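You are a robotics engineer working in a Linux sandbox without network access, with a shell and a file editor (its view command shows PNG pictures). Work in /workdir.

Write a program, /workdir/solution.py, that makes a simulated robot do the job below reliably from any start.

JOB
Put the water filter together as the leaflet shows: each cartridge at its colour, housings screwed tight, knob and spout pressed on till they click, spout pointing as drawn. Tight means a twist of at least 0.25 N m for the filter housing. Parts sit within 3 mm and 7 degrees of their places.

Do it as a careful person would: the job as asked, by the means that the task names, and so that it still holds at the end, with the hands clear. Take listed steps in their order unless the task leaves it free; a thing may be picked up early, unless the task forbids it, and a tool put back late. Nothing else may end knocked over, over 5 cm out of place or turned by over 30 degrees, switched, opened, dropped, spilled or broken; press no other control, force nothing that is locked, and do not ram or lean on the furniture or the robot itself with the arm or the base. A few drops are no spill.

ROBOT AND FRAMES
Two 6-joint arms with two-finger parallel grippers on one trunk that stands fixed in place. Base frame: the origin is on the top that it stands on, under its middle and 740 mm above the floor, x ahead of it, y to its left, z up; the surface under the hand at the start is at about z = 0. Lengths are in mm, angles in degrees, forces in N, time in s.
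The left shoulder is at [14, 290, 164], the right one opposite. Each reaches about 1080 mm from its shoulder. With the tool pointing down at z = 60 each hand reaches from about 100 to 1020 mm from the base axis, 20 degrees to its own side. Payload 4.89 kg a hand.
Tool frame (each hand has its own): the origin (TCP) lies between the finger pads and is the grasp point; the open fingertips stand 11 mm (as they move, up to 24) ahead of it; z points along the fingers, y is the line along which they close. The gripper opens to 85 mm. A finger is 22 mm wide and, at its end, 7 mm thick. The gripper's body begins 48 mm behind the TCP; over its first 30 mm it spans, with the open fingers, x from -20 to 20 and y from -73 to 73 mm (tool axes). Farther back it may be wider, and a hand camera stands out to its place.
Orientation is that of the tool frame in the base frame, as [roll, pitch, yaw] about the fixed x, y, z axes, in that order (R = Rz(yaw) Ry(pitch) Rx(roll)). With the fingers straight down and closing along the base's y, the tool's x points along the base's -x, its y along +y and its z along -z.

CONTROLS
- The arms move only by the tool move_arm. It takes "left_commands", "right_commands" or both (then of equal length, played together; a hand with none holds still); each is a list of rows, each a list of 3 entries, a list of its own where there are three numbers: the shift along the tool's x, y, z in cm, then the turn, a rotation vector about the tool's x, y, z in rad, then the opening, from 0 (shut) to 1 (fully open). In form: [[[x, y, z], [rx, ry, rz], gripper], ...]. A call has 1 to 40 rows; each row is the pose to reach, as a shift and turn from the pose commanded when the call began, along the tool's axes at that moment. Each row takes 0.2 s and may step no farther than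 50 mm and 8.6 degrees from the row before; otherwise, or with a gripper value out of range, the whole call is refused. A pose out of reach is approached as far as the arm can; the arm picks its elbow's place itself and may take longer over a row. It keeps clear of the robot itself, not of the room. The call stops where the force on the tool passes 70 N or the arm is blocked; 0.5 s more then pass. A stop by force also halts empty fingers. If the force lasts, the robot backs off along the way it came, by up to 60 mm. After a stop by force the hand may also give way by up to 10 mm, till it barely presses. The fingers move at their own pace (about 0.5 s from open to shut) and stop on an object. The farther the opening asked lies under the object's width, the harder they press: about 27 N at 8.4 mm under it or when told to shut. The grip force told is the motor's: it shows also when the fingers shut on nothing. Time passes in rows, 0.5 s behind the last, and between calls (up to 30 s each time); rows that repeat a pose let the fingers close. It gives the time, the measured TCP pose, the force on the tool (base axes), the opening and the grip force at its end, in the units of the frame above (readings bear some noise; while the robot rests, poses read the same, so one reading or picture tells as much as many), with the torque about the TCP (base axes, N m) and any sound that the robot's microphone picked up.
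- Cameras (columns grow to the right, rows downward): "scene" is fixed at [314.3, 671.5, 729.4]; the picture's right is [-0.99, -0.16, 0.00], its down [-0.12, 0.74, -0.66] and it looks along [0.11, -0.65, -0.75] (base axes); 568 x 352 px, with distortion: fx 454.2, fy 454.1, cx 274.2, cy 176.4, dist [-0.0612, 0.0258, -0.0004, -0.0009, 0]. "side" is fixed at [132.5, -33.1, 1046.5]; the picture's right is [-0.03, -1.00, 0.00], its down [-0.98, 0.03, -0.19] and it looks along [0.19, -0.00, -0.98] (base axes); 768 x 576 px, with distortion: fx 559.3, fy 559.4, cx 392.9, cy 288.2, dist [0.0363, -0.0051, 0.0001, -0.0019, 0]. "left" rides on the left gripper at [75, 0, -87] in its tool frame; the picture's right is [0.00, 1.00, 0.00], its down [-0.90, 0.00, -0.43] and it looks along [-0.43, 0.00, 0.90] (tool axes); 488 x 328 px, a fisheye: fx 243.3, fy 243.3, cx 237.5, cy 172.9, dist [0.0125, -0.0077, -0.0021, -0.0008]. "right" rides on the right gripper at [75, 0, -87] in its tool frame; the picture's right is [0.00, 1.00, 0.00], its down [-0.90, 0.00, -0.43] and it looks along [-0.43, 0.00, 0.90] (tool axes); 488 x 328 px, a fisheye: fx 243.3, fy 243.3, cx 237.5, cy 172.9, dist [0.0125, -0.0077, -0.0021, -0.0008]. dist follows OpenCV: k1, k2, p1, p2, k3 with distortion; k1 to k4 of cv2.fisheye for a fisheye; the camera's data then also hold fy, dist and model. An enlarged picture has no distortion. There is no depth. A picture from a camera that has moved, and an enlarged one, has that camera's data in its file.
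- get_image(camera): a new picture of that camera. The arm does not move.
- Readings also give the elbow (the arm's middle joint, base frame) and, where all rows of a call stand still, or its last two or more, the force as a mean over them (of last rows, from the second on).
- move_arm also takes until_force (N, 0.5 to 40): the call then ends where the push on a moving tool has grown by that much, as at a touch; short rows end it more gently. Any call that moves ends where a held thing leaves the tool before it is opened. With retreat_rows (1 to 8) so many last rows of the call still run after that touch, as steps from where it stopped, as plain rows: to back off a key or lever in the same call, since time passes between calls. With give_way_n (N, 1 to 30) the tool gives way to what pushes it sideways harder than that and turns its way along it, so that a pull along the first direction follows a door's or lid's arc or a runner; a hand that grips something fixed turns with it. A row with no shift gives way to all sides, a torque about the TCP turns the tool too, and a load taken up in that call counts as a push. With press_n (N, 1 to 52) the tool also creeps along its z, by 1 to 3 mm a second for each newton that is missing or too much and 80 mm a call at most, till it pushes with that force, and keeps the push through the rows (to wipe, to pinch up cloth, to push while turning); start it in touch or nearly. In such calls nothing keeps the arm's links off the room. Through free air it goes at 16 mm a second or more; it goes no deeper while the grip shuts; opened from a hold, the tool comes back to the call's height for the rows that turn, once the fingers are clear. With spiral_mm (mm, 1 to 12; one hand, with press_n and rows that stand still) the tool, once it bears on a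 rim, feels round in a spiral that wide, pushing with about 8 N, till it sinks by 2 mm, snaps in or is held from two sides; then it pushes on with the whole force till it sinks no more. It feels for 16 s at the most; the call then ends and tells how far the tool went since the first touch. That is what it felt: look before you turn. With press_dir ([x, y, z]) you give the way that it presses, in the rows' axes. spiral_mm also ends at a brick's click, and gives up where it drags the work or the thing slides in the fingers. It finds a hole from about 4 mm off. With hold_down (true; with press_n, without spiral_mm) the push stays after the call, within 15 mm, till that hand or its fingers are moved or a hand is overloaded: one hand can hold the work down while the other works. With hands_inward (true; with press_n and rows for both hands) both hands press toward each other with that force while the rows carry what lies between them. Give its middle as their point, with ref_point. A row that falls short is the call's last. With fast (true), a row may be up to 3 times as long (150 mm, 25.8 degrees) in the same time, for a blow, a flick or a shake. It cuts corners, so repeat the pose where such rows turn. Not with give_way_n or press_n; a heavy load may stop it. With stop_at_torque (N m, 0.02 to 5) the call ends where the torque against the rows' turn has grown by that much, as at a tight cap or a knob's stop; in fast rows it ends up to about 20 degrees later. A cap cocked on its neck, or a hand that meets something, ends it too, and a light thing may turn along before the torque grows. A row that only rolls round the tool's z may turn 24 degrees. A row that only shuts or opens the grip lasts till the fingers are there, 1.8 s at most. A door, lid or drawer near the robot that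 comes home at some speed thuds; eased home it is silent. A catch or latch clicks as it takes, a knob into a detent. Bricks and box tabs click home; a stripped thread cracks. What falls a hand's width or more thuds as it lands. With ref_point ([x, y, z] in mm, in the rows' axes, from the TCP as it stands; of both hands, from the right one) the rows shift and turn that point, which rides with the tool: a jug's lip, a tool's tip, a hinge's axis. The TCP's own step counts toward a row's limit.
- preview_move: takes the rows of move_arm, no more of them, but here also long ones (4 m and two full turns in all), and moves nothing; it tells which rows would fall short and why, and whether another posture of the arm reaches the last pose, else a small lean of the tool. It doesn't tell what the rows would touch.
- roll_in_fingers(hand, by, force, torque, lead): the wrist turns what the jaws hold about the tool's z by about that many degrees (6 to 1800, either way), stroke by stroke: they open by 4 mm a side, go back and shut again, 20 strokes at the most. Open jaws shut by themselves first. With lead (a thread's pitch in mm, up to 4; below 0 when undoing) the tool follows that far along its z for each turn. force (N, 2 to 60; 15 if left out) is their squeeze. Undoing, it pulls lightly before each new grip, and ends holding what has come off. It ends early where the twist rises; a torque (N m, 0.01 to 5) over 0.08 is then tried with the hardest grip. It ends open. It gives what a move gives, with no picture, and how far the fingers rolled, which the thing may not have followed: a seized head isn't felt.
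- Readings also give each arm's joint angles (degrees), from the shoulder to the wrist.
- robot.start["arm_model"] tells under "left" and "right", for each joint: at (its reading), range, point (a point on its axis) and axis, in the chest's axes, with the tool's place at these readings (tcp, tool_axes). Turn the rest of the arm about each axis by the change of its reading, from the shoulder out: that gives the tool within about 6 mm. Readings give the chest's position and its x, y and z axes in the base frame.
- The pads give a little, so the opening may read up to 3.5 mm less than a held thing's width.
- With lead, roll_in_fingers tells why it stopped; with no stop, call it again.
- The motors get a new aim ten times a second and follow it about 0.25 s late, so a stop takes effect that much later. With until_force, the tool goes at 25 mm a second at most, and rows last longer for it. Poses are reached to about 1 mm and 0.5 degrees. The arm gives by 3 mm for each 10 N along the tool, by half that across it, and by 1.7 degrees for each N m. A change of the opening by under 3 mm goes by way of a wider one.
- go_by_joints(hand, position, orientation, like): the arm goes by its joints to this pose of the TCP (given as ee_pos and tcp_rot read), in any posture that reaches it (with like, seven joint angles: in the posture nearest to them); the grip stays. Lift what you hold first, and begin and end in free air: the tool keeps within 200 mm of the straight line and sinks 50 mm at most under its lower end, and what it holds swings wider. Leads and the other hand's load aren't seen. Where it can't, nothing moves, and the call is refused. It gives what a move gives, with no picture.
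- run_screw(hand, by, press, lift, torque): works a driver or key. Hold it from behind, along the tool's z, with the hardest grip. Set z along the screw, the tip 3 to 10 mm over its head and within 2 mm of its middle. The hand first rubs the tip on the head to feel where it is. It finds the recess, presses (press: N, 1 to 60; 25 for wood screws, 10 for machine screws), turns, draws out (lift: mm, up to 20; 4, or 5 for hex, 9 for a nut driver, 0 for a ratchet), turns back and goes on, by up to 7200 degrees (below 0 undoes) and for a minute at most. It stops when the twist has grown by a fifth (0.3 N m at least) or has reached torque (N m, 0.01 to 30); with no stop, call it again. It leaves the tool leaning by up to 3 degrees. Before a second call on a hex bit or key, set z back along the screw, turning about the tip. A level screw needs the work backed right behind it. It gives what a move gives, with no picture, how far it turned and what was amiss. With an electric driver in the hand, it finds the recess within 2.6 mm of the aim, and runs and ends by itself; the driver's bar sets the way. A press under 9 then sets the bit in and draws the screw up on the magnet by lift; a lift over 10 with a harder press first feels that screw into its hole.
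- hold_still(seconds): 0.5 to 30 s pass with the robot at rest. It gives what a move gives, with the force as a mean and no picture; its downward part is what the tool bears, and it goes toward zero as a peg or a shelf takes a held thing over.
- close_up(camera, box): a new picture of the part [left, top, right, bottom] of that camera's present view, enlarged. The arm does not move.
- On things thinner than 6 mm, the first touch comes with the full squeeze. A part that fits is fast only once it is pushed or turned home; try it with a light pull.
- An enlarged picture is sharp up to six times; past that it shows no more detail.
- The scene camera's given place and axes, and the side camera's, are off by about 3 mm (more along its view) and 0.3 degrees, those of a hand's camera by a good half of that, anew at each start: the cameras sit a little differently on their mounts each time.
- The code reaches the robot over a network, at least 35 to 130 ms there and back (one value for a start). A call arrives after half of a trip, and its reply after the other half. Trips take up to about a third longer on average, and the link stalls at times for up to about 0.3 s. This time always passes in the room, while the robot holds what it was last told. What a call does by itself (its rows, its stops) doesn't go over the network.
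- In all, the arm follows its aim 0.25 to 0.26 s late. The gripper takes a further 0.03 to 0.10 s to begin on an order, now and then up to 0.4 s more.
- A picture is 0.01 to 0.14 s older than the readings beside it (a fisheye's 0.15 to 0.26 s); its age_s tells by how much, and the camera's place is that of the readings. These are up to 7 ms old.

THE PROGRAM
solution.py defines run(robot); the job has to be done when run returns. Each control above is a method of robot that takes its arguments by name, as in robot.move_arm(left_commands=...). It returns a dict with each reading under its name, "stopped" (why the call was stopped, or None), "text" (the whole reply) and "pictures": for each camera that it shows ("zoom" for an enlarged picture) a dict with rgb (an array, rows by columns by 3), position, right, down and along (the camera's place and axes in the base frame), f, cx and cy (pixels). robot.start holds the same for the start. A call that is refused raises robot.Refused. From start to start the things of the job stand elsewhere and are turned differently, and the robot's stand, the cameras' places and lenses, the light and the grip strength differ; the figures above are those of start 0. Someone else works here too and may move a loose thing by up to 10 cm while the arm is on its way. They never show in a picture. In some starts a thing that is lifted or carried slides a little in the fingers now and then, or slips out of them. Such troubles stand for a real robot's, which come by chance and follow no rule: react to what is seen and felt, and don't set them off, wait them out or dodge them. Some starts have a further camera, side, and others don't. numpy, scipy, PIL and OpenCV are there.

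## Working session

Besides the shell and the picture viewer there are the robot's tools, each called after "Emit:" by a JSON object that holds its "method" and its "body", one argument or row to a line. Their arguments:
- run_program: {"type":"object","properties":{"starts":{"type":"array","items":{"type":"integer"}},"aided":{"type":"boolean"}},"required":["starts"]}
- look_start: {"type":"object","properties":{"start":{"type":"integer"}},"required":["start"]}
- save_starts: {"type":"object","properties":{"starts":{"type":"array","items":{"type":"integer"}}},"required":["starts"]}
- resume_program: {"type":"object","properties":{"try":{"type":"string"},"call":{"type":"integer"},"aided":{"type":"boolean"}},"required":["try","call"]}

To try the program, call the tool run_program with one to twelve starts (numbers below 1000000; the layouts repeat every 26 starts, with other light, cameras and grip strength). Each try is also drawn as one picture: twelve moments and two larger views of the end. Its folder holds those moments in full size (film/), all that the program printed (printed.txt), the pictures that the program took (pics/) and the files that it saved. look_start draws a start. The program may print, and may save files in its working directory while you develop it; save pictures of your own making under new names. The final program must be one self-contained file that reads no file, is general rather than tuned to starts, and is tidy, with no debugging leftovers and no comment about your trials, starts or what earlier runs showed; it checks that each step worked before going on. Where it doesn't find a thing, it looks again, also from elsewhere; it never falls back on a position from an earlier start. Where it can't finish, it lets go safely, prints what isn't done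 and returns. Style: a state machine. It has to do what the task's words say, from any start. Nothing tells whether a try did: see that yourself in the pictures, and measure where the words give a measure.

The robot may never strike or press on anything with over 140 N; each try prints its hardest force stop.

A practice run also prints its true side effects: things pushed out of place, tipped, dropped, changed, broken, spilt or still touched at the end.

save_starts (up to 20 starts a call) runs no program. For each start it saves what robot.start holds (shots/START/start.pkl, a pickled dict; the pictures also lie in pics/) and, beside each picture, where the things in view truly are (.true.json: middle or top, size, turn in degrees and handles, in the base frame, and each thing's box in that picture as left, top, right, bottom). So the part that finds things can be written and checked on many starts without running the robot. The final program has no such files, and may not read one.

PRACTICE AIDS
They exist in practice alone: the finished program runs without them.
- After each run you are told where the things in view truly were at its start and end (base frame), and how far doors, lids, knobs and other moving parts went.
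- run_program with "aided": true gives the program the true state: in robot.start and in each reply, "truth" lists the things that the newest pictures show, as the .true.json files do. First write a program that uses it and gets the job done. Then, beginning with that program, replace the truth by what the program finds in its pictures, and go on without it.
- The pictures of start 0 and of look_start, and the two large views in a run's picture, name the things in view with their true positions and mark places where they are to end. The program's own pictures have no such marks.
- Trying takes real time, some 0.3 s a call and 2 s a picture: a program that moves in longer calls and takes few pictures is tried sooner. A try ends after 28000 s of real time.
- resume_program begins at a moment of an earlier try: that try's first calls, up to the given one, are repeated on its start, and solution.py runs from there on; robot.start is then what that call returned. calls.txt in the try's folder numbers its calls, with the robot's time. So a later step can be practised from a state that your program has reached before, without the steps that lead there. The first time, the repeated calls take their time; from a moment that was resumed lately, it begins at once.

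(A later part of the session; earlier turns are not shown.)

```bash
cd /workdir && cat src/e_scene.py src/f_arm.py
```

```text
class Scene:
    """What is known to stand on the table. The parts that are home count as pieces of the base."""

    def __init__(self):
        self.base = self.leaflet = self.board = self.holder = None
        self.bounds = Thing(UNSEEN, Pose())
        self.loose = []
        self.mirages = []   # what was taken for a part, but was not there at a closer look
        self.upset = False  # whether a part may have fallen over

    @property
    def things(self):
        fixed = (self.bounds, self.base, self.leaflet, self.board, self.holder)
        return [thing for thing in fixed if thing] + self.loose

    def others(self, thing):
        return [other for other in self.things if other is not thing]

    def parts(self, kind):
        return [part for part in self.loose if part.kind is kind]

    def mount(self, part, spot):
        """Make a part that is home a piece of the base."""
        self.loose.remove(part)
        seat = Pose((*spot, part.kind.seat))
        pieces = [Solid(seat @ solid.pose, solid.half) for solid in part.kind.solids]
        self.base.kind = Kind(BASE.name, self.base.kind.solids + pieces)

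    def find_stand(self, views, kind, known, in_front=()):
        """The base, the board or the holder: checked where it was, or else searched for."""
        others = self.loose + list(in_front)
        length, width, height = 2 * kind.solids[0].half

        def refined(view, pose, reach):
            return fit([view], Thing(kind, pose), vec(1, 1, 0, 0, 0, 100 / length) * reach / 2, reach, others)

        def best(fits):
            return max(fits, key=lambda found: found.support, default=Fit(None, None))

        found = best(refined(view, known.pose, 6) for view in views if known)
        if found.support < 0.55:
            avoided = [thing for thing in (self.base, self.board, self.holder, self.bounds)
                       if thing and thing is not known and thing.kind is not UNSEEN]
            fits = []
            for view in views:
                score, pose = find_plate(view, kind.colour, length, width, min(height, 27), range(-90, 90, 3),
                                         others=avoided)
                poses = [pose, pose @ upright((0, 0, 0), 180)]
                if known:
                    poses = [max(poses, key=lambda pose: pose.R[:, 0] @ known.pose.R[:, 0])]
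                fits += [refined(view, pose, 8) for pose in poses if score > 0.3]
            if best(fits).support > found.support + 0.1:
                found = best(fits)
        return Thing(kind, found.pose) if found.support > 0.35 else None

    def find_base(self, views, in_front=()):
        base = self.find_stand(views, self.base.kind if self.base else BASE, self.base, in_front)
        if base and not self.base:
            self.bounds = Thing(SURROUNDINGS, base.pose)
        self.base = base or self.base
        return base is not None

    def find_leaflet(self, views):
        yaws = heading(self.base.pose.R[:, 0]) + np.arange(-30, 31, 3)
        score, pose = max((find_plate(view, "white", 420, 0, 0, yaws, (1, 0, 0, 0), [self.base, self.bounds])
                           for view in views), key=lambda found: found[0])
        if score > 0.35:
            self.leaflet = Thing(LEAFLET, pose)

    def find_supports(self, views):
        self.board = self.find_stand(views, BOARD, self.board) or self.board
        self.holder = self.find_stand(views, HOLDER, self.holder) or self.holder

    def score(self, views, part, others):
        """How well a part matches the pictures in which it should be plain to see; None if there are none."""
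        scores = []
        for view in views:
            free, pixels = uncovered(view, part.kind, others), view.project(part.skin)
            if np.mean(view.shows(pixels) * sample(free, pixels[None])[0]) > 0.6:
                scores.append(match(view, part, free, 7)[0])
        return np.mean(scores) - 0.1 * part.is_lying if scores else None

    def search(self, views, kind, count, instead=None):
        """The likeliest parts of a kind that are not known yet, at most so many."""
        others = self.others(instead)
        if kind is SPOUT:
            foot = self.holder and self.holder.pose.p + SPOUT_IN_HOLDER * UP
            guesses = [(views[0], Thing(SPOUT, upright(foot, yaw))) for yaw in range(0, 360, 6) if self.holder]
        else:
            guesses = [(view, part) for view in views for part in find_parts(view, kind, others, self.upset)]
        scored = [(self.score(views, part, others) or kind.least_score, view, part) for view, part in guesses
                  if not any(mirage.kind is kind and norm(mirage.middle - part.middle) < 15 for mirage in self.mirages)]
        found = []
        for score, view, part in sorted(scored, key=lambda item: -item[0]):
            if len(found) < count and score >= kind.least_score and is_possible(view, part, found):
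                found.append(Thing(kind, part.pose, is_doubtful=self.upset))
        return found

    def follow(self, views):
        """Keep up with the loose parts that have been moved."""
        for part in self.loose:
            others = self.others(part)
            score = self.score(views, part, others)
            if score is not None and score < part.kind.least_score:
                for found in self.search(views, part.kind, 1, instead=part):
                    is_near = self.upset or norm(found.pose.p - part.pose.p) < 130
                    if is_near and (self.score(views, found, others) or 0) > 1.4 * score:
                        part.pose, part.is_doubtful = found.pose, found.is_doubtful

    def complete(self, views, kinds):
        """Look for the parts that are wanted and not known; the black ones last, as they are easily mistaken."""
        for kind in sorted(dict.fromkeys(kinds), key=lambda kind: kind.colour == "black"):
            lacking = kinds.count(kind) - len(self.parts(kind))
            if lacking > 0:
                self.loose += self.search(views, kind, lacking)
        return all(len(self.parts(kind)) >= kinds.count(kind) for kind in kinds)

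    def likely_poses(self, part, view):
        """The ways of resting about its place that match a picture best, for a part that may have fallen."""
        kind, others = part.kind, self.others(part)
        free, place = uncovered(view, kind, others), (*part.middle[:2], resting_height(part.middle, others))
        found = [match(view, Thing(kind, posture.shifted(place)), free, 30) for posture in postures(kind, True)]
        return [thing.pose for _, thing in sorted(found, key=lambda item: -item[0])[:25]]

    def identify(self, part, view, guesses):
        """Find out how a part rests, be it askew on something else; tell whether it is there at all."""
        kind, others = part.kind, self.others(part)
        level = best_fit([view], kind, guesses, (4, 4, 0, 0, 0, 5), 5, others)
        tipped = [Thing(kind, level.pose).tipped(sign * axis, angle)
                  for axis in (X, Y) for sign in (1, -1) for angle in (8, 16)]
        askew = best_fit([view], kind, [level.pose] + tipped, (4, 4, 5, 5, 5, 5), 5, others)
        return self.confirm(part, askew if askew.evidence > 1.3 * level.evidence else level)

    def measure(self, part, view, closer):
        """Find a part's place exactly, from a close view and its enlargement; tell whether it is there at all."""
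        kind, others = part.kind, self.others(part)
        if kind is SPOUT and part.is_standing:
            is_in_holder = self.holder and self.holder.distance(part.pose.p[None])[0] < 0
            foot = self.holder.pose.p + SPOUT_IN_HOLDER * UP if is_in_holder else part.pose.p
            guesses = [upright(foot, heading(part.pose.R[:, 0]) + yaw) for yaw in (0, -5, 5, -10, 10)]
            found = best_fit([closer], kind, guesses, (1.5, 1.5, 0, 0, 0, 3), 4, others)
        else:
            found = best_fit([closer], kind, [part.pose], (4, 4, 0, 0, 0, 5 * part.is_lying), 8, others)
        score = self.score([view], Thing(kind, found.pose), others) if part.is_standing else None
        return self.confirm(part, found, (score or 1) >= kind.least_score)

    def confirm(self, part, found, has_colour=True):
        """Take over a fit. If it is too poor, forget the part, and don't be taken in by it again."""
        if found.support > 0.25 and has_colour:
            part.pose = found.pose
            return True
        self.loose.remove(part)
        self.mirages.append(part)
        return False

    def free_spots(self, part, radius):
        """Places on the table with this much room around them, the best first."""
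        spots = self.base.pose(corners(np.arange(-400, 401, 40), np.arange(-330, 60, 40), [10]))
        room = np.min([thing.distance(spots) for thing in self.others(part)]
                      + [solid.distance(spots) - 50 for solid in MAST + ARM_FEET], axis=0) - radius
        cost = norm(spots - part.middle) - 4 * np.minimum(room, 50)
        return [spot * (1, 1, 0) for spot in spots[np.argsort(cost)][np.take(room, np.argsort(cost)) > 0]]

    def read_labels(self, view):
        """The cartridges in the order of the colours on the base's front."""
        patch = corners(np.linspace(-30, 30, 21), [0], (-6, -4, 4, 6))
        pixels = [view.project((self.base.pose @ label.pose)(patch))[None] for label in LABELS]
        return max(permutations(CARTRIDGES), key=lambda kinds: sum(
            sample(view.shade(kind.colour), at).mean() for kind, at in zip(kinds, pixels)))


# ---------------------------------------------------------------------------------------------
# Moving the arms
# ---------------------------------------------------------------------------------------------

ROW_TIME, ROW_SHIFT, ROW_TURN, MOST_ROWS = 0.2, 44, 8, 40
PARKS = [vec(pan, -20, 60, 40, 90, 0) for pan in (45, 0, -45)]
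TRAVEL_ROOM = vec(18, 28, 12, 20)   # to the things, the arm itself, the mast and the other arm
WORK_ROOM = vec(2, 18, 0, 10)
COMPLIANCE = vec(0.15, 0.15, 0.3)   # mm for each N


class Setback(Exception):
    """A step did not go as it should."""


class Rig:
    """The robot, its latest readings, what it has heard, and the scene around it."""

    def __init__(self, robot):
        self.robot, self.reply = robot, robot.start
        self.sounds = []
        self.scene = Scene()
        self.arms = [Arm(self, side) for side in ("left", "right")]

    def call(self, control, **arguments):
        reply = getattr(self.robot, control)(**arguments)
        if "left_ee_pos" in reply:
            self.reply = reply
        for heard in re.findall(r"^heard: (.*)", reply["text"], re.MULTILINE):
            self.sounds += re.findall(r"snap|click|pop", heard)
        return reply


class Arm:
    def __init__(self, rig, side):
        self.rig, self.side = rig, side
        self.kinematics = Kinematics(side, rig.reply["arm_model"][side]["point"][0])
        self.aim, self.opening = self.pose, FULL_GAP    # as commanded
        self.load = None    # the held thing, with its pose in the tool frame
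        self.mount, self.cast, self.is_calibrated = CAMERA, None, False
        picture = rig.reply["pictures"].get(side) or rig.call("get_image", camera=side)["pictures"][side]
        self.camera_offset = tool_of(picture).p - self.pose.p

    def reading(self, name):
        return np.array(self.rig.reply[f"{self.side}_{name}"], float)

    @property
    def other(self):
        return next(arm for arm in self.rig.arms if arm is not self)

    @property
    def pose(self):
        return Pose(self.reading("ee_pos"), Rotation.from_euler("xyz", self.reading("tcp_rot"), True).as_matrix())

    @property
    def joints(self):
        return self.kinematics.joints(self.pose)

    @property
    def gap(self):
        return float(self.reading("finger_gap"))

    @property
    def held(self):
        """The load where it is in the room, as a list of one thing or none."""
        return [Thing(self.load.kind, self.pose @ self.load.pose)] if self.load else []

    def look(self, box=None):
        """A picture from the hand camera, or an enlarged part of it."""
        if box:
            picture = self.rig.call("close_up", camera=self.side, box=box)["pictures"]["zoom"]
        else:
            picture = self.rig.call("get_image", camera=self.side)["pictures"][self.side]
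        spheres = [np.c_[centres[0], radii] for arm in self.rig.arms
                   for centres, radii in arm.spheres(arm.joints).values()]
        view = View(picture, tool_of(picture).shifted(-self.camera_offset), self.mount, np.concatenate(spheres), self.cast)
        self.cast = view.cast
        return view

    def zoom(self, view, points):
        """An enlarged picture of the part of a view that shows these points."""
        pixels = view.project(points)
        middle, half = (pixels.min(axis=0) + pixels.max(axis=0)) / 2, np.ptp(pixels, axis=0).max() / 2 + 25
        middle = np.clip(middle, 40, view.size - 40)
        return self.look(np.clip([middle - half, middle + half], 0, view.size).round().astype(int).ravel().tolist())

    def closer(self, view, part, solids=slice(None)):
        """A picture that is good enough to measure a part in: chrome needs an enlarged one."""
        if part.kind.colour != "chrome":
            return view
        return self.zoom(view, part.pose(np.concatenate([solid.hull for solid in part.kind.solids[solids]])))

    def find_load(self, view):
        """See how the held part sits in the fingers, where it may have slid or swung; tell whether it shows."""
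        load, down = self.load, -self.pose.R[2]
        step = min(np.degrees(6 / norm(load.pose.p)), 8)
        swings = sorted(np.r_[-np.arange(step, 18, step), np.arange(0, 18, step)], key=abs)
        guesses = [Pose(slide * down, turn(Y, swing)) @ load.pose for slide in (0, 6, 12, 18, 26) for swing in swings]
        view = self.closer(view, self.held[0], slice(3))
        found = best_fit([view], load.kind, guesses, (2, 0.5, 2, 0.5, 2, 0), 5, held=True)
        if found.support > 0.3:
            load.pose = found.pose
        return found.support > 0.3

    def spheres(self, qs, gap=None, load=None):
        hand = hand_spheres(self.gap if gap is None else gap)
        if load:
            hand = np.r_[hand, np.c_[load.skin, np.zeros(len(load.skin))]]
        return self.kinematics.spheres(qs, hand)

    def room(self, qs, gap=None, load=None, ignore=(), other=None):
        """For rows of joint angles: the distances that TRAVEL_ROOM lists."""
        links = self.spheres(qs, gap, load)
        centres, radii = (np.concatenate(items, axis=axis) for items, axis in zip(zip(*links.values()), (1, 0)))
        moving = slice(len(links["shoulder"][1]), None)
        distances = [thing.distance(centres[:, moving]) for thing in self.rig.scene.things if thing not in ignore]
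        to_things = (np.min([centres[:, moving, 2] + WORK_ROOM[0], *distances], axis=0) - radii[moving]).min(axis=1)
        to_itself = np.min([sphere_gap(links[a], links[b]) for a in ("hand", "wrist")
                            for b in ("shoulder", "upper arm")], axis=0)
        to_mast = np.min([(solid.distance(centres) - radii).min(axis=1) for solid in MAST], axis=0)
        others = self.other.spheres(self.other.joints if other is None else other).values()
        to_other = np.min([sphere_gap((centres, radii), group) for group in others], axis=0)
        return np.stack([to_things, to_itself, to_mast, to_other], axis=1)

    def rows(self, poses):
        rows, twist = [], np.zeros(3)
        for step in (self.aim.inverse() @ pose for pose in poses):
            short = turn_vector(step.R)
            twist = min((short + laps * 2 * np.pi * unit(short) for laps in (0, -1, 1)), key=lambda v: norm(v - twist))
            rows.append([(step.p / 10).tolist(), twist.tolist(), self.opening / FULL_GAP])
        return {f"{self.side}_commands": rows}

    def track(self, expected=None):
        """Keep up with the commanded pose, from which rows count and which the readings show only roughly."""
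        felt = self.pose.shifted(-self.reading("ft_force") * COMPLIANCE)
        if expected is None or norm(felt.p - expected.p) > 8:
            self.aim = felt
        else:
            self.aim = between(expected, felt, 0.3 / max(norm(felt.p - expected.p) / 1.5, 1))

    def play(self, poses, **options):
        """Run one call of rows through the poses."""
        reply = self.rig.call("move_arm", **self.rows(poses), **options)
        fell_short, is_lost = "out of reach" in reply["text"], "left the tool" in reply["text"]
        self.track(None if fell_short or reply["stopped"] or "press_n" in options else poses[-1])
        if self.load and (is_lost or self.gap < self.load.kind.width - 5):
            name, self.load = self.load.kind.name, None
            self.rig.scene.upset = True
            raise Setback(f"the {name} slipped out of the fingers")
        if fell_short or reply["stopped"] and not options and not is_lost:
            raise Setback(f"the {self.side} arm did not get to its goal: {reply['stopped'] or 'out of reach'}")
        return reply

    def glide(self, goal, speed=150, rest=0, **options):
        """Move in a straight line, then stand still for some rows."""
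        count = max(norm(goal.p - self.aim.p) / (speed * ROW_TIME), turn_angle(self.aim.R.T @ goal.R) / ROW_TURN, 1)
        shares = np.linspace(0, 1, min(int(np.ceil(count)), MOST_ROWS - rest) + 1)[1:]
        return self.play([between(self.aim, goal, share) for share in shares] + rest * [goal], **options)

    def set_fingers(self, opening):
        self.opening = float(np.clip(opening, 0, FULL_GAP))
        return self.play([self.aim])

    def feel_to(self, goal, speed, force):
        """Move slowly in a straight line; tell whether the tool met something on the way."""
        return bool(self.glide(goal, speed, until_force=force)["stopped"])

    def press(self, force, **options):
        """Push straight down."""
        self.play(8 * [self.aim], press_n=force, press_dir=(-self.aim.R[2]).tolist(), **options)

    def relax(self):
        """Give way until the tool no longer pushes on anything."""
        if norm(self.reading("ft_force")) > 4:
            self.glide(self.pose)

    def line(self, a, b):
        """Rows of joint angles that lead from a to b in steps that the arm accepts."""
        qs = np.linspace(a, b, 31)
        tcp, axes = self.kinematics.chain(qs)[3:]
        twists = Rotation.from_matrix(axes[:-1].transpose(0, 2, 1) @ axes[1:]).magnitude()
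        effort = np.max([norm(np.diff(tcp, axis=0)) / ROW_SHIFT, np.degrees(twists) / ROW_TURN,
                         np.abs(np.diff(qs, axis=0)).max(axis=1) / (1.5 * ROW_TURN)], axis=0)
        spent = np.r_[0, np.cumsum(effort + 1e-6)]
        shares = np.interp(np.linspace(0, spent[-1], int(np.ceil(spent[-1])) + 1), spent, np.linspace(0, 1, 31))
        return a + shares[1:, None] * (b - a)

    def is_clear(self, qs, gap):
        """Whether a path keeps its distance; it may be as close as its ends are, near these."""
        qs = np.r_[qs[:1], np.stack([(qs[:-1] + qs[1:]) / 2, qs[1:]], axis=1).reshape(-1, 6)]
        room = self.room(qs, gap, self.load)
        way = np.r_[0, np.cumsum(norm(np.diff(self.kinematics.chain(qs)[3], axis=0)))][:, None]
        near_ends = np.minimum(room[0] + 0.06 * way, room[-1] + 0.06 * (way[-1] - way)) - 1.5
        return np.all(room >= np.minimum(TRAVEL_ROOM, near_ends))

    def routes(self, target):
        """Clear paths to these joint angles, the shortest first."""
        kinematics, start = self.kinematics, self.joints
        gap = max(self.gap, self.opening)

        def above(q):
            raised = [kinematics.reach(kinematics.poses(q)[0].raised(height)) for height in (50, 120, 220)]
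            return [[]] + [[q] for q in raised if q is not None]

        def through(stops):
            stops = [start, *stops, target]
            return np.concatenate([[start]] + [self.line(a, b) for a, b in zip(stops, stops[1:])])

        rises, drops = above(start), above(target)
        detours = [np.r_[pan, lift, elbow, lift + elbow, 90, (start[5] + target[5]) / 2]
                   for pan in (start[0], (start[0] + target[0]) / 2, target[0], 10)
                   for lift, elbow in ((-20, 100), (10, 65), (-20, 60))]
        for middles in ([[]], [[q] for q in detours]):
            paths = [through(rise + middle + drop) for rise, middle, drop in product(rises, middles, drops)]
            yield from (path for path in sorted(paths, key=len) if self.is_clear(path, gap))

    def accepts(self, poses):
        """Whether the robot itself finds these poses within its reach."""
        picked = np.unique(np.linspace(0, len(poses) - 1, MOST_ROWS).round().astype(int))
        try:
            reply = self.rig.call("preview_move", **self.rows([poses[i] for i in picked]))
        except self.rig.robot.Refused:
            return False
        return "fall short" not in reply["text"]

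    def travel(self, goal, then=()):
        """Go round all that is in the way to a pose, if the poses in `then` can be reached from it."""
        target = self.kinematics.reach(goal)
        if target is None:
            return False
        for path in islice(self.routes(target), 3):
            poses = self.kinematics.poses(path[1:])
            if self.accepts(poses + list(then)):
                self.follow(poses)
                return True
        return False

    def follow(self, poses):
        while poses:
            count = len(list(takewhile(lambda pose: turn_angle(self.aim.R.T @ pose.R) < 165, poses[:MOST_ROWS - 2])))
            leg, poses = poses[:count], poses[count:]
            self.play([between(self.aim, leg[0], 0.5)] + leg + leg[-1:])

    def is_parked(self):
        return any(np.abs(self.joints - park).max() < 5 for park in PARKS)

    def park(self):
        if not self.is_parked() and not any(self.travel(pose) for pose in self.kinematics.poses(PARKS)):
            raise Setback(f"the {self.side} arm finds no way to its resting place")
```

```bash
cd /workdir && cat src/g_plan.py
```

```text
# ---------------------------------------------------------------------------------------------
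# Choosing a grasp
# ---------------------------------------------------------------------------------------------

HOVER = 60          # the tool looks from this far above its work
FINGER_PLAY = 18    # by this much the fingers open wider than a part
SQUEEZE = 9


class Goal(Enum):
    """Where a part is taken: to its seat, or to a free spot of the table from which it can be taken better."""
    SEAT = auto()
    UPRIGHT = auto()
    ON_SIDE = auto()


@dataclass
class Grasp:
    arm: Arm
    part: Thing
    hold: Pose      # the tool in the part's frame
    goal: Goal
    cost: float
    setbacks: int = 0

    @property
    def tool(self):
        return self.part.pose @ self.hold


def slant(tool):
    return 180 - tool.tilt


def holds(part, lean, goal):
    """The ways to hold a part with the tool this far off its axis, each from the deepest to the shallowest.

    A part that is to lie on its side is held by its foot, any other by its top.
    """
    kind = part.kind
    end = kind.reversal if goal is Goal.ON_SIDE else Pose()
    pinch, depth, yaws = kind.pinch, kind.depth, range(0, 360, 180 if kind is SPOUT else 15)
    if kind is SPOUT and part.is_lying:
        pinch, depth, yaws = LYING_SPOUT_PINCH, LYING_SPOUT_DEPTH, (90, 270)
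    for yaw, sign in product(yaws, {1, -1} if lean else {1}):
        tool = end @ tool_pose(pinch, yaw, sign * lean)
        yield [tool @ Pose((0, 0, share * depth - fingertip(kind.width))) for share in (1, 0.75, 0.5, 0.33)]


def effort(arm, tool, width, part=None, slack=0):
    """How awkward it is to hold a part of this width at a tool pose and above it; infinite where it can't be done."""
    qs = [arm.kinematics.reach(tool.raised(height)) for height in (0, HOVER / 3, HOVER)]
    if any(q is None for q in qs):
        return np.inf
    spare = np.concatenate([arm.room(qs, width + play, ignore=[part], other=PARKS[0]) - WORK_ROOM
                            for play in (0, FINGER_PLAY)])
    if spare.min() < -slack:
        return np.inf
    cramped = np.maximum(14 - spare.min(axis=1), 0).mean()
    return slant(tool) + 2 * cramped + 0.1 * max(abs(qs[0][5]) - 120, 0)


def placings(arm, part, hold, goal, seat):
    """The part's poses at its goal that this hold allows, each with its cost, the best first."""
    kind, found = part.kind, []
    if goal is Goal.SEAT:
        hand = hand_spheres(kind.width)
        lift = 3.5 - min((hold(hand[:, :3])[:, 2] - hand[:, 3]).min(), 0)
        for yaw in range(0, 360, 360 if kind is SPOUT else 15):
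            pose = seat @ upright((0, 0, 0), yaw)
            tool = (pose @ hold).raised(lift)
            view_across = tool.R[:, 0] @ seat.R[:, 1]
            found.append((effort(arm, tool, kind.width, part) + 8 * (1 - abs(view_across)) + 4 * view_across, pose))
    else:
        posture = (kind.on_side if goal is Goal.ON_SIDE else Pose()) @ upright((0, 0, 0), -heading(hold.axis))
        radius = (kind.height if goal is Goal.ON_SIDE else kind.width) / 2 + 25
        for rank, spot in enumerate(arm.rig.scene.free_spots(part, radius)[:30]):
            poses = [upright(spot, yaw) @ posture for yaw in range(0, 360, 30)]
            found += [(effort(arm, (pose @ hold).raised(2), kind.width, part) + rank, pose) for pose in poses]
            if sum(cost < np.inf for cost, _ in found) >= 12:
                break
    return sorted((item for item in found if item[0] < np.inf), key=lambda item: item[0])


def grasps(rig, parts, lean, goal, seat, failed):
    """The best grasps on these parts from which they can be taken to the goal. Those that have failed come last."""
    found = []
    for arm, part in product(rig.arms, parts):
        kind, placing_costs = part.kind, {}
        for depths in holds(part, lean, goal):
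            tool = part.pose @ depths[0]
            if slant(tool) > 62 or abs(tool.R[2, 1]) > 0.55 or arm.kinematics.reach(tool) is None:
                continue
            costs = (effort(arm, part.pose @ hold, kind.width, part) + 10 * i for i, hold in enumerate(depths))
            cost, hold = next(((cost, hold) for cost, hold in zip(costs, depths) if cost < np.inf), (np.inf, None))
            if hold is None:
                continue
            alike = tuple(hold.R[0 if kind is SPOUT else 2:].round(2).ravel())
            if alike not in placing_costs:
                options = placings(arm, part, hold, goal, seat)
                placing_costs[alike] = options[0][0] if options else np.inf
            turning = np.abs(arm.kinematics.joints(tool) - arm.joints).max()
            cost += placing_costs[alike] + 0.03 * turning + 6 * (not arm.other.is_parked())
            cost += 0.01 * norm(tool.p - seat.p) + 0.03 * norm(tool.p - arm.kinematics.base)
            cost += 30 * abs(tool.R[2, 1]) + 30 * sum(is_close(tool, other) for other in failed)
            if kind is SPOUT and hold.R[0, 0] > 0.5:
                cost += 25  # the gooseneck would hide the plug from the camera
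            if cost < np.inf:
                found.append(Grasp(arm, part, hold, goal, cost))
    return sorted(found, key=lambda grasp: grasp.cost)[:8]


def tactics(part):
    """The goals and leans with which to try to take a part, in the order of choice."""
    if part.kind is SPOUT:
        return [(Goal.SEAT, lean) for lean in ((60, 75, 45, 90) if part.is_lying else (0, 15, 30, 45))]
    if part.is_standing:
        by_table = [(Goal.UPRIGHT, lean) for lean in (0, 30, 45, 60)]
        return [(Goal.SEAT, 0), (Goal.SEAT, 15), *by_table, (Goal.SEAT, 30)]
    by_top = [(Goal.UPRIGHT, lean) for lean in (60, 75, 45, 90, 30) if part.is_lying]
    return by_top + [(Goal.ON_SIDE, lean) for lean in (45, 60, 90, 75)]


def outlooks(rig, part, faces):
    """Arms and tool poses from which a face of a part is in plain view, the best first.

    Each face is given as a pose whose z points into it.
    """
    found = []
    for face, yaw, lean, distance in product(faces, range(0, 360, 30), (-20, 0, 20), (170, 240, 330)):
        tool = tool_pose((0, 0, 0), yaw, lean)
        camera = tool @ CAMERA
        eye, facing = face.p - distance * camera.axis, face.axis @ camera.axis
        if facing > 0.55 and not any(thing.hides(eye, face.p[None] + 10 * UP, 5)[0] for thing in rig.scene.others(part)):
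            tool = tool.shifted(eye - camera.p)
            found += [(distance - 300 * facing + 0.1 * norm(tool.p - arm.pose.p) + 0.1 * norm(tool.p - arm.kinematics.base),
                       arm, tool) for arm in rig.arms]
    return ((arm, tool) for _, arm, tool in sorted(found, key=lambda item: item[0])
            if effort(arm, tool, FULL_GAP - FINGER_PLAY, slack=-10) < np.inf)
```

```bash
cd /workdir && cat src/h_job.py
```

```text
# ---------------------------------------------------------------------------------------------
# The job
# ---------------------------------------------------------------------------------------------

# From where the table is searched: which hand, its place, its yaw and its lean.
OUTLOOKS = [(0, (385, 240, 430), 0, -15), (1, (385, -140, 430), 0, -15),
            (0, (250, 150, 400), 0, -20), (1, (270, -200, 400), 0, -20),
            (0, (430, 260, 350), 0, 0), (1, (430, -160, 350), 0, 0),
            (0, (350, 80, 400), -90, -10), (1, (350, -20, 400), 90, -10)]
# From where a camera's mount is measured, over the base; the last place faces the labels.
MOUNT_VIEWS = [((-40, 0, 175), 0), ((40, 0, 175), 180), ((0, -100, 190), 90)]
MOUNT_ZOOM = [158, 40, 318, 200]
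PITCH, TIGHT = 3, 0.4
HOLE_DARKNESS = 0.1
MOST_SETBACKS = 12


class State(Enum):
    SURVEY = auto()
    CALIBRATE = auto()
    CHOOSE = auto()
    INSPECT = auto()
    AIM = auto()
    GRASP = auto()
    CARRY = auto()
    SET_DOWN = auto()
    ALIGN = auto()
    INSERT = auto()
    SCREW = auto()
    CLICK = auto()
    RELEASE = auto()
    CHECK = auto()
    RECOVER = auto()
    FINISH = auto()
    END = auto()


@dataclass(eq=False)
class Step:
    kind: Kind
    spot: tuple
    setbacks: int = 0
    first_sound: int = 0        # the sounds from this one on belong to the step
    is_tight: bool = False


class Job:
    """The state machine. Each state is a method that returns the next state or raises a Setback."""

    def __init__(self, robot):
        self.rig = Rig(robot)
        self.scene = self.rig.scene
        self.steps = self.leaflet_steps(CARTRIDGES)
        self.arm, self.grip = self.rig.arms[0], None
        self.failed = []    # the tool poses of grasps that came to nothing

    @staticmethod
    def leaflet_steps(cartridges):
        return ([Step(SEAL, neck) for neck in NECKS] + [Step(*pair) for pair in zip(cartridges, NECKS)]
                + [Step(HOUSING, neck) for neck in NECKS] + [Step(KNOB, STEM), Step(SPOUT, SOCKET)])

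    def run(self):
        state = State.SURVEY
        while state is not State.END:
            try:
                state = getattr(self, state.name.lower())()
            except (Setback, self.rig.robot.Refused) as trouble:
                print(f"{state.name.lower()}: {trouble}")
                if state is State.FINISH:
                    break
                self.step.setbacks += 1
                state = State.RECOVER
            if state is not State.END and self.steps and self.step.setbacks > MOST_SETBACKS:
                state = State.FINISH
        for step in self.steps:
            print(f"Not done: the {step.kind.name} at {step.spot} on the base.")
        if not self.steps:
            print("The water filter is assembled.")

    @property
    def step(self):
        return self.steps[0]

    @property
    def seat(self):
        return self.scene.base.pose @ Pose((*self.step.spot, self.step.kind.seat))

    @property
    def foot(self):
        """The height of the held part's foot."""
        return self.arm.held[0].pose.p[2]

    @property
    def passing_height(self):
        """At which the part's foot is safely above all that stands on its seat."""
        return 16 + max(solid.hull[:, 2].max() for solid in self.scene.base.kind.solids
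                        if norm(solid.pose.p[:2] - self.step.spot) < 5)

    @property
    def has_clicked(self):
        sounds = self.rig.sounds[self.step.first_sound:]
        return bool(sounds) and sounds[-1] != "pop"

    def over_seat(self, height):
        """The tool pose that has the held part upright over its seat, with its foot at this height."""
        held = self.arm.held[0].pose
        axes = self.seat.R if self.step.kind is SPOUT else turn_onto(held.axis, UP) @ held.R
        return Pose((*self.seat.p[:2], height), axes) @ self.arm.load.pose.inverse()

    def is_on_seat(self, part):
        return part.kind is self.step.kind and norm((part.pose.p - self.seat.p)[:2]) < 4 and part.pose.tilt < 7

    def is_home(self, part):
        error = part.pose.p - self.seat.p
        if part.kind is SPOUT and abs(wrap(heading(part.pose.R[:, 0]) - heading(self.seat.R[:, 0]))) > 6:
            return False
        is_fast = {HOUSING: self.step.is_tight, KNOB: self.has_clicked, SPOUT: self.has_clicked}.get(part.kind, True)
        return self.is_on_seat(part) and error[2] < 4.5 and is_fast

    def find_on_seat(self, views):
        """Whether the pictures show the step's part on its seat, at any height; if so, the scene learns of it."""
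        kind = self.step.kind
        self.scene.loose = [part for part in self.scene.loose if not self.is_on_seat(part)]
        guesses = [self.seat.raised(rise) for rise in np.arange(0, kind.entry - kind.seat + 3, 4)]
        best = max((best_fit([view], kind, guesses, (1, 1, 2, 1, 1, 3 * (kind is SPOUT)), 4, self.scene.things)
                    for view in views), key=lambda found: found.evidence)
        part = Thing(kind, best.pose)
        if best.support < 0.25 or not self.is_on_seat(part):
            return False
        self.scene.loose.append(part)
        return True

    def look_at(self, part, faces):
        """Take a camera to where it has one of these faces of a part in plain view."""
        for self.arm, tool in islice(outlooks(self.rig, part, faces), 12):
            self.arm.other.park()
            self.arm.opening = FULL_GAP
            if self.arm.travel(tool):
                return self.arm.look()
        raise Setback(f"no camera gets a close view of the {part.kind.name}")

    def let_go(self):
        arm = self.arm
        arm.relax()
        arm.load = None
        arm.set_fingers(self.step.kind.width + FINGER_PLAY)
        arm.glide(arm.aim.raised(HOVER), speed=80, rest=1)

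    # -- the states --

    def survey(self):
        """Look over the table, from more and more places, until all that is needed has been seen."""
        scene, views = self.scene, []
        needed = [step.kind for step in self.steps[bool(self.arm.load):]]
        for index, (hand, point, yaw, lean) in enumerate(OUTLOOKS):
            arm = self.rig.arms[hand]
            arm.other.park()
            if arm.load or not arm.travel(tool_pose(point, yaw, lean)):
                continue
            views.append(arm.look())
            if index == 0 or not scene.find_base(views):
                continue
            scene.find_leaflet(views)
            scene.find_supports(views)
            scene.follow(views)
            if arm.is_calibrated and not self.arm.load:
                self.find_on_seat(views)
            if scene.complete(views, needed) and scene.leaflet:
                break
        if not scene.leaflet:
            raise Setback("the base and its leaflet are not to be seen")
        if not all(arm.is_calibrated for arm in self.rig.arms):
            return State.CALIBRATE
        return State.CARRY if self.arm.load else State.CHOOSE

    def calibrate(self):
        """Measure how each camera sits on its hand, with the base as the gauge, and read the labels."""
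        scene = self.scene
        for arm in sorted(self.rig.arms, key=Arm.is_parked):
            if arm.is_calibrated:
                continue
            arm.other.park()
            views = []
            for point, yaw in MOUNT_VIEWS:
                tool = scene.base.pose @ tool_pose(point, yaw)
                if any(arm.travel(tool.raised(height)) for height in (0, 50)):
                    views += [arm.look(MOUNT_ZOOM), arm.look()]
            if len(views) < 4:
                raise Setback(f"the {arm.side} camera gets no good view of the base")
            scene.find_base(views[-1:])
            found = fit(views, scene.base, (3, 3, 0, 0, 0, 1), 8, scene.loose, mount_spread=(2, 2, 2, 0.2, 0.2, 0.2))
            if found.support < 0.45:
                raise Setback(f"the {arm.side} camera's pictures of the base don't agree")
            scene.base.pose, arm.mount, views[-1].mount, arm.is_calibrated = found.pose, found.mount, found.mount, True
            self.steps = self.leaflet_steps(scene.read_labels(views[-1]))
            scene.follow(views[-1:])
        return State.CHOOSE

    def choose(self):
        """Pick a part for the step, an arm and a grasp, and go to above it."""
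        kind = self.step.kind
        parts = self.scene.parts(kind)
        seated = [part for part in parts if self.is_on_seat(part)]
        if seated and self.is_home(seated[0]):
            self.scene.mount(seated[0], self.steps.pop(0).spot)
            if self.steps:
                self.step.first_sound = len(self.rig.sounds)
            return State.CHOOSE if self.steps else State.FINISH
        if not parts:
            self.scene.mirages.clear()
            raise Setback(f"no {kind.name} is to be seen")
        if not seated and any(part.is_doubtful for part in parts):
            return State.INSPECT
        standing = [part for part in parts if part.is_standing]
        for group in [seated] if seated else [[part] for part in parts if part not in standing] + [standing]:
            for goal, lean in tactics(group[0])[:1 if seated else None] if group else ():
                for self.grip in grasps(self.rig, group, lean, goal, self.seat, self.failed):
                    self.arm = self.grip.arm
                    self.arm.other.park()
                    self.arm.opening = min(kind.width + FINGER_PLAY, FULL_GAP)
                    if self.arm.travel(self.grip.tool.raised(HOVER), then=[self.grip.tool]):
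                        return State.AIM
        for part in parts:
            part.is_doubtful = True
        raise Setback(f"no hand can reach the {kind.name}")

    def inspect(self):
        """Look at a part that may have fallen: how it rests, and which of its ends has the hole."""
        scene, kind = self.scene, self.step.kind
        part = next(part for part in scene.parts(kind) if part.is_doubtful)
        part.is_doubtful = False
        view = self.look_at(part, [Pose(part.middle, TOOL_DOWN)])
        guesses = scene.likely_poses(part, view)
        zoom = self.arm.zoom(view, np.r_[guesses[0](kind.skin), part.skin])
        if not scene.identify(part, zoom, guesses + [part.pose]):
            raise Setback(f"the {kind.name} is not where it seemed to be")
        if kind is KNOB or kind in CARTRIDGES:
            ends = [part.pose, part.reversed_pose]
            if part.is_lying:
                view = self.look_at(part, ends)
            near, far = sorted(ends, key=lambda end: norm(end.p - view.pose.p))
            zoom = self.arm.zoom(view, near(circle(kind.width / 2, 0)))
            part.pose = near if hole_darkness(zoom, near, kind.width / 2) > HOLE_DARKNESS else far
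        return State.CHOOSE

    def aim(self):
        """Look at the part from close by, and find its place exactly."""
        scene, part, expected = self.scene, self.grip.part, self.grip.tool
        view = self.arm.look()
        if part.kind is SEAL:
            scene.board = scene.find_stand([view], BOARD, scene.board) or scene.board
        if part.kind is SPOUT:
            scene.holder = scene.find_stand([view], HOLDER, scene.holder) or scene.holder
        scene.follow([view])
        if is_close(self.grip.tool, expected) and not part.is_doubtful:
            if not scene.measure(part, view, self.arm.closer(view, part)):
                raise Setback(f"the {part.kind.name} is not where it was seen")
            tool = self.grip.tool
            is_free = effort(self.arm, tool, part.kind.width, part, slack=2) < np.inf
            if is_close(tool, expected) and is_free and self.arm.accepts([tool]):
                return State.GRASP
        self.step.setbacks += 0.25
        return State.CHOOSE

    def grasp(self):
        arm, part, tool = self.arm, self.grip.part, self.grip.tool
        arm.glide(tool.raised(HOVER * 0.8), speed=80)
        if arm.feel_to(tool, speed=25, force=4):
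            raise Setback(f"the fingers met something on their way to the {part.kind.name}")
        arm.set_fingers(part.kind.width - SQUEEZE)
        self.scene.loose.remove(part)
        if abs(arm.gap - part.kind.width) > 4:
            self.scene.upset = True
            raise Setback(f"the fingers did not close on the {part.kind.name}")
        held = arm.pose.inverse() @ part.pose
        arm.load = Thing(part.kind, held.shifted(-held(self.grip.hold.p)[1] * Y))
        if self.is_on_seat(part) and self.foot < part.kind.entry and part.kind in (HOUSING, KNOB, SPOUT):
            return State.SCREW if part.kind is HOUSING else State.CLICK
        arm.glide(arm.aim.raised(HOVER * 0.8), speed=60)
        return State.CARRY

    def carry(self):
        arm, goal, hold = self.arm, self.grip.goal, self.arm.load.pose.inverse()
        arm.other.park()
        for _, pose in placings(arm, self.grip.part, hold, goal, self.seat)[:8]:
            tool, rise = pose @ hold, self.passing_height - pose.p[2] if goal is Goal.SEAT else HOVER
            if arm.travel(tool.raised(rise), then=[tool, tool.raised(HOVER)]):
                return State.ALIGN if goal is Goal.SEAT else State.SET_DOWN
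        raise Setback(f"there is no way to take the {self.step.kind.name} along")

    def set_down(self):
        """Lower the part onto what is under it, and leave it there."""
        arm = self.arm
        arm.feel_to(arm.aim.raised(-HOVER - 10), speed=12, force=3)
        self.scene.loose.append(Thing(arm.load.kind, arm.held[0].pose, is_doubtful=True))
        self.scene.upset = True
        self.step.setbacks += 0.5
        self.let_go()
        return State.CHOOSE

    def align(self):
        """See the held part and the base in one picture, and bring the part over its seat."""
        arm = self.arm
        for _ in range(4):
            view = arm.look()
            if not arm.find_load(view):
                raise Setback(f"the {self.step.kind.name} is not to be made out in the fingers")
            if not self.scene.find_base([view], arm.held):
                raise Setback("the base is not where it was")
            goal = self.over_seat(self.passing_height)
            off = norm((goal.p - arm.pose.p)[:2]) + turn_angle(goal.R.T @ arm.pose.R)
            if off > 25:
                self.step.setbacks += 0.25
                return State.CARRY
            if off < 3:
                break
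            arm.glide(goal, speed=60)
        return State.INSERT

    def insert(self):
        arm, kind = self.arm, self.step.kind
        arm.glide(self.over_seat(self.passing_height - 6), speed=60)
        if kind is HOUSING and arm.feel_to(self.over_seat(kind.entry + 10), speed=25, force=3):
            raise Setback("the housing does not pass over the cartridge")
        if kind is SEAL:
            arm.feel_to(self.over_seat(kind.entry + 6), speed=25, force=3)
        arm.feel_to(self.over_seat(kind.seat - 4), speed=10, force=3)
        if kind is HOUSING:
            is_coaxial = arm.load.pose.tilt > 178.5 and norm(arm.load.pose(kind.pinch)[:2]) < 1.5
            return State.SCREW if is_coaxial else State.RELEASE
        if self.foot > kind.entry - 6:
            arm.press(max(kind.push, 8), spiral_mm=4)
        if self.foot > kind.entry - 6:
            raise Setback(f"the {kind.name} does not find its seat")
        return State.CLICK if kind in (KNOB, SPOUT) else State.RELEASE

    def screw(self):
        arm = self.arm
        arm.press(HOUSING.push)
        arm.relax()
        arm.load = None
        for _ in range(3):
            reply = self.rig.call("roll_in_fingers", hand=arm.side, by=1500, force=20, torque=TIGHT, lead=PITCH)
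            if reply["stopped"]:
                break
        arm.opening = arm.gap
        arm.track()
        self.step.is_tight = "torque asked for" in reply["text"]
        return State.RELEASE

    def click(self):
        for share in (1, 1.3):
            if not self.has_clicked:
                self.arm.press(share * self.step.kind.push)
        return State.RELEASE

    def release(self):
        self.let_go()
        return State.CHECK

    def check(self):
        view = self.arm.look()
        if not self.scene.find_base([view], [Thing(self.step.kind, self.seat)]):
            raise Setback("the base is not where it was")
        if not self.find_on_seat([self.arm.closer(view, Thing(self.step.kind, self.seat))]):
            raise Setback(f"the {self.step.kind.name} is not to be seen on its seat")
        if not self.is_home(self.scene.loose[-1]):
            self.step.setbacks += 1
        return State.CHOOSE

    def recover(self):
        """Draw the hand clear, with its load if it still has it, and look afresh."""
        arm = self.arm
        if not arm.load and arm.opening < self.step.kind.width + 5:
            arm.set_fingers(self.step.kind.width + FINGER_PLAY)
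        if arm.pose.p[2] < 260 and arm.accepts([arm.aim.raised(HOVER)]):
            arm.glide(arm.aim.raised(HOVER), speed=60)
        if self.grip:
            self.failed.append(self.grip.tool)
            self.grip.setbacks += 1
        if not arm.load or self.grip.setbacks % 3 == 2:
            return State.SURVEY
        if self.grip.setbacks % 3 == 0 and self.grip.goal is Goal.SEAT and self.step.kind is not SPOUT:
            self.grip.goal = Goal.UPRIGHT
        return State.CARRY

    def finish(self):
        """Put back what is still held, and take the hands clear."""
        arm = self.arm
        if arm.load:
            arm.travel((self.grip.part.pose @ arm.load.pose.inverse()).raised(HOVER))
            self.set_down()
        arm.park()
        arm.other.park()
        return State.END


def run(robot):
    Job(robot).run()
```

```bash
cd /workdir && cat dev/t3.py dev/vw.py dev/debug.py dev/x_drop.py dev/x_cfg.py dev/ed.py; ls runs | tail -30
```

```text
from vw import *
import os,vw
E=views('020_start17'); V=[getview(e) for e in E[2:8]]; S=scene(E[2])
f=fit(V,S.base,(3,3,0,0,0,1),8,S.loose,mount_spread=(2,2,2,.2,.2,.2)); print(f.support,f.pose.p,(CAMERA.inverse()@f.mount).p)
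for v in V: v.mount=f.mount; print('%.2f'%fit([v],Thing(BASE,f.pose),(3,3,0,0,0,1),6,S.loose).support,end=' ')
ims=[];lab=[]
for run in sorted(os.path.basename(d) for d in glob.glob('/workdir/runs/020_start*')):
    E=views(run); seen=set()
    for i,e in enumerate(E):
        if e['state']=='inspect' and not e['view']['is_fisheye']:
            f=max(E[i-1]['fits'],key=lambda f:f[3]); t=th(f); v=getview(e); key=(f[0],tuple((t.middle/30).round()))
            if key in seen: continue
            seen.add(key)
            near=min(t.pose,t.reversed_pose,key=lambda end:norm(end.p-v.pose.p)); r=t.kind.width/2
            m,o=(sample(v.light,v.project(near(circle(s*r,0)))[None])[0] for s in (.25,.72))
            im=e['rgb'][...,::-1].copy()
            for s in (.25,.72,1):
                for u in v.project(near(circle(s*r,0,16))): cv2.circle(im,tuple(u.round().astype(int)),2,(255,0,255),-1)
            ims.append(im); lab.append('%s:%d %.2f'%(run[9:],i,np.median(norm(m-o))))
    vw._c.clear()
mont(ims[:18],'/tmp/m.png',6,240,lab[:18]); print(len(ims), ims[0].shape)
from ds import *
load_src(globals()); G=globals()
KINDS={k.name:k for k in [BASE,LEAFLET,BOARD,HOLDER,SEAL,*CARTRIDGES,HOUSING,KNOB,SPOUT,SURROUNDINGS,UNSEEN]}
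_c={}
def views(run):
    if run not in _c: _c[run]=pickle.load(open(glob.glob(f'/workdir/runs/{run}*/views.pkl' if '_' not in run else f'/workdir/runs/{run}/views.pkl')[0],'rb'))
    return _c[run]
def th(t): return Thing(KINDS[t[0]],Pose(t[1],t[2]))
def getview(e):
    v=View.__new__(View); v.__dict__.update({k:Pose(*x) if k in('tool','mount') else x for k,x in e['view'].items()})
    v.rgb=e['rgb'].astype(np.float32); v.light=np.log(cv2.GaussianBlur(v.rgb,(0,0),0.6)+4); v.shades={}
    return v
def scene(e):
    S=Scene()
    for t in map(th,e['things']):
        if t.kind.width: S.loose.append(t)
        else: setattr(S,{BASE:'base',LEAFLET:'leaflet',BOARD:'board',HOLDER:'holder'}.get(t.kind,'bounds'),t)
    for st in Job.leaflet_steps(CARTRIDGES)[:e['done']]:
        p=Thing(st.kind,Pose()); S.loose.append(p); S.mount(p,st.spot)
    return S
if __name__=='__main__':
    ims=[];lab=[]
    for a in sys.argv[3:]:
        run,i=a.split(':'); e=views(run)[int(i)]; v=getview(e); best={}
        for f in e['fits']:
            if f[3]>=best.get(f[0],(0,0,0,-1))[3]: best[f[0]]=f
        ims.append(draw(G,v,[th(f) for f in best.values()] if not i.startswith('+') else [])); lab.append(f"{a} {e['state']}")
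    mont(ims,'/tmp/m.png',int(sys.argv[1]),int(sys.argv[2]),lab)


import pickle as _pickle, time as _time, traceback as _tb
np.set_printoptions(precision=1, suppress=True, linewidth=200)
_LOG = open('log.txt', 'w'); _VIEWS = []; _S = dict(t0=_time.time(), job=None, state='', n=0, truth=[])
_PEND = []
def _log(*a):
    if _PEND: print(*max(_PEND, key=lambda p: p[1])[2], '(%d)' % len(_PEND), file=_LOG); _PEND.clear()
    if a: print(*a, file=_LOG, flush=True)
_STD = ('time_s', 'left_', 'right_', 'chest ', 'left joints', 'right joints')
_call = Rig.call
def _dcall(self, control, **kw):
    _S['n'] += 1
    try: r = _call(self, control, **kw)
    except self.robot.Refused as e:
        _log('   #%d REFUSED' % _S['n'], control, str(e)[:200]); raise
    if r.get('truth'): _S['truth'] = r['truth']
    ex = ' | '.join(l for l in r['text'].split('\n') if not l.startswith(_STD)).replace("the force on the tool changed by as much as was asked; the commanded pose now lies on the row's line, as far along as the tool got", 'touch')
    opts = {k: v for k, v in kw.items() if not k.endswith('commands') and k != 'press_dir'}
    if control in ('move_arm', 'roll_in_fingers', 'hold_still'):
        k = kw.get('hand') or ('left' if 'left_commands' in kw else 'right')
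        _log('   #%d %s%d' % (_S['n'], k[0], len(kw.get(k + '_commands', ''))), opts or '', r[k + '_ee_pos'], r[k + '_tcp_rot'], 'F', r[k + '_ft_force'], 'Mz', r[k + '_moment'][2], 'gap', r[k + '_finger_gap'], ex[:400])
    elif control == 'preview_move' and 'every row' not in r['text']: _log('   #%d preview' % _S['n'], ex[:300])
    return r
Rig.call = _dcall
_look = Arm.look
def _dlook(self, box=None):
    _S['truth'] = []
    v = _look(self, box); J = _S['job']; v.index = len(_VIEWS)
    ser = lambda t: (t.kind.name, t.pose.p.copy(), t.pose.R.copy())
    _VIEWS.append(dict(state=_S['state'], side=self.side, call=_S['n'], done=11 - len(J.steps), rgb=v.rgb.astype(np.uint8), truth=_S['truth'],
        view={k: (x.p, x.R) if isinstance(x, Pose) else x for k, x in v.__dict__.items() if k not in ('rgb', 'light', 'shades')},
        things=[ser(t) for t in J.scene.things], load=self.load and ser(self.load), fits=[]))
    _log('   #%d look %d' % (_S['n'], v.index))
    return v
Arm.look = _dlook
def _note(v, kind, guess, f, held, extra=''):
    P = v.tool @ f.pose if held else f.pose
    _VIEWS[v.index]['fits'].append((kind.name, P.p, P.R, f.support, held))
    key = {'yellow': 'sediment', 'black': 'carbon', 'green': 'mineral'}.get(kind.name.split()[0], kind.name)
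    mid = P((27.5, 0, 81) if kind is SPOUT else (0, 8.5, 32) if key == 'base' else (0, 0, kind.height / 2))
    tr = [t for t in _VIEWS[v.index]['truth'] if t['name'].replace('cartridge', '').strip().endswith(key)]
    t = min(tr, key=lambda t: norm(mid - t['centre']), default=None)
    if _S['state'] != 'survey' or f.support > .3 and kind.width:
        if _PEND and _PEND[0][0] != (kind.name, extra[:1]): _log()
        _PEND.append(((kind.name, extra[:1]), f.support, ('     fit v%d %s%s sup %.2f ev %.0f at %s moved %s turned %.1f' % (v.index, kind.name, ' HELD' * held, f.support, f.evidence, P.p, f.pose.p - guess.p, turn_angle(f.pose.R @ guess.R.T)),
         'err %s tilt %.1f/%s' % (mid - t['centre'], P.tilt, t['tilt']) if t else '', extra)))
_fit, _best_fit = fit, best_fit
def fit(views, thing, spread, reach, others=(), held=False, **kw):
    f = _fit(views, thing, spread, reach, others, held, **kw)
    if not _S.get('quiet'): _note(views[-1], thing.kind, thing.pose, f, held, 'mount %s' % (CAMERA.inverse() @ f.mount).p if kw else '')
    return f
def best_fit(views, kind, guesses, spread, reach, others=(), held=False):
    _S['quiet'] = True; f = _best_fit(views, kind, guesses, spread, reach, others, held); _S['quiet'] = False
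    _note(views[-1], kind, guesses[0], f, held); return f
def _wrap(name):
    inner = getattr(Job, name)
    def state(self):
        _S['state'] = name
        _log('%s %s t=%.0f real=%.0f #%d' % (name.upper(), '[%d %s sb%s]' % (11 - len(self.steps), self.step.kind.name, self.step.setbacks) if self.steps else '', self.rig.reply['time_s'], _time.time() - _S['t0'], _S['n']))
        try: out = inner(self)
        except Exception as e:
            _log('!!!', name, type(e).__name__, e); raise
        if name == 'survey': _log('     scene', '; '.join('%s%s %s' % (t.kind.name[:9], ' LYING' * int(t.is_lying), t.pose.p.round()) for t in self.scene.things[1:]))
        if name == 'choose' and out is State.AIM: _log('     grasp', self.arm.side, 'slant %.0f cost %.0f' % (slant(self.grip.tool), self.grip.cost), self.grip.tool.p)
        return out
    setattr(Job, name, state)
for _s in State:
    if _s is not State.END: _wrap(_s.name.lower())
def run(robot):
    J = _S['job'] = Job(robot)
    try:
        if '_setup' in globals(): _setup(J)
        J.run()
    except Exception: _log(_tb.format_exc()); print(_tb.format_exc()[-600:])
    finally:
        _pickle.dump(_VIEWS, open('views.pkl', 'wb')); print('t', J.rig.reply['time_s'], 'real', round(_time.time() - _S['t0']), 'calls', _S['n'])


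def _setup(J):
    import zlib
    rng = np.random.default_rng(zlib.crc32(J.rig.robot.start['pictures']['scene']['rgb'].tobytes()) + _SALT)
    plan = _PLANS[rng.integers(len(_PLANS))]
    def steps(c):
        S = {'s': [Step(SEAL, n) for n in NECKS], 'c': [Step(*p) for p in zip(c, NECKS)], 'h': [Step(HOUSING, n) for n in NECKS],
             'k': [Step(KNOB, STEM)], 'p': [Step(SPOUT, SOCKET)]}
        return [s for k in plan for s in S[k.lower()]]
    Job.leaflet_steps = staticmethod(steps); J.steps = steps(CARTRIDGES)
    letter = lambda k: 'S' if k is SEAL else 'H' if k is HOUSING else 'K' if k is KNOB else 'P' if k is SPOUT else 'C'
    done = set(); follow = Arm.follow; print('plan', plan)
    def follow2(arm, poses):
        if not arm.load or id(J.step) in done or letter(J.step.kind) not in plan: return follow(arm, poses)
        done.add(id(J.step)); _KEEP.append(J.step)
        k = 0 if rng.random() < 0.55 else int(rng.integers(1, len(poses) + 1))
        if k: follow(arm, poses[:k])
        a = rng.uniform(0, 6.3); tip = rng.uniform(4, 16) if J.step.kind is not KNOB else rng.uniform(10, 32)
        arm.glide(Pose(arm.aim.p, turn(vec(np.cos(a), np.sin(a), 0), tip) @ arm.aim.R))
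        _log('DROP', J.step.kind.name, 'at', arm.held[0].pose.p, 'row', k, 'of', len(poses)); print('DROP', J.step.kind.name, arm.held[0].pose.p.round())
        arm.opening = arm.load.kind.width + 8
        arm.rig.call('move_arm', **arm.rows([arm.aim] * 3))
        arm.load = None; J.scene.upset = True; arm.track()
        raise Setback('dropped on purpose')
    Arm.follow = follow2
_KEEP = []
_SALT, _PLANS = 0, ['CK', 'CK', 'CK', 'SK', 'H']
import glob
def _f(k): return glob.glob(f'/workdir/src/{k}_*.py')[0] if len(k)==1 else k
def sub(k,a,b,n=1):
    f=_f(k); s=open(f).read(); assert s.count(a)==n,(f,a,s.count(a)); open(f,'w').write(s.replace(a,b))
def span(k,a,b,new):
    """replace from a up to (not including) b"""
    f=_f(k); s=open(f).read(); assert s.count(a)==1,(f,a,s.count(a)); i=s.index(a); j=s.index(b,i+1) if b else len(s); open(f,'w').write(s[:i]+new+s[j:])
017_start1
017_start2
017_start4
018_start5
018_start6
018_start7
019_start0
019_start10
019_start11
019_start12
019_start13
019_start14
019_start3
019_start5
019_start6
019_start7
019_start8
019_start9
020_start15
020_start16
020_start17
020_start18
020_start19
020_start20
020_start21
020_start22
020_start23
020_start24
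020_start25
020_start26
```

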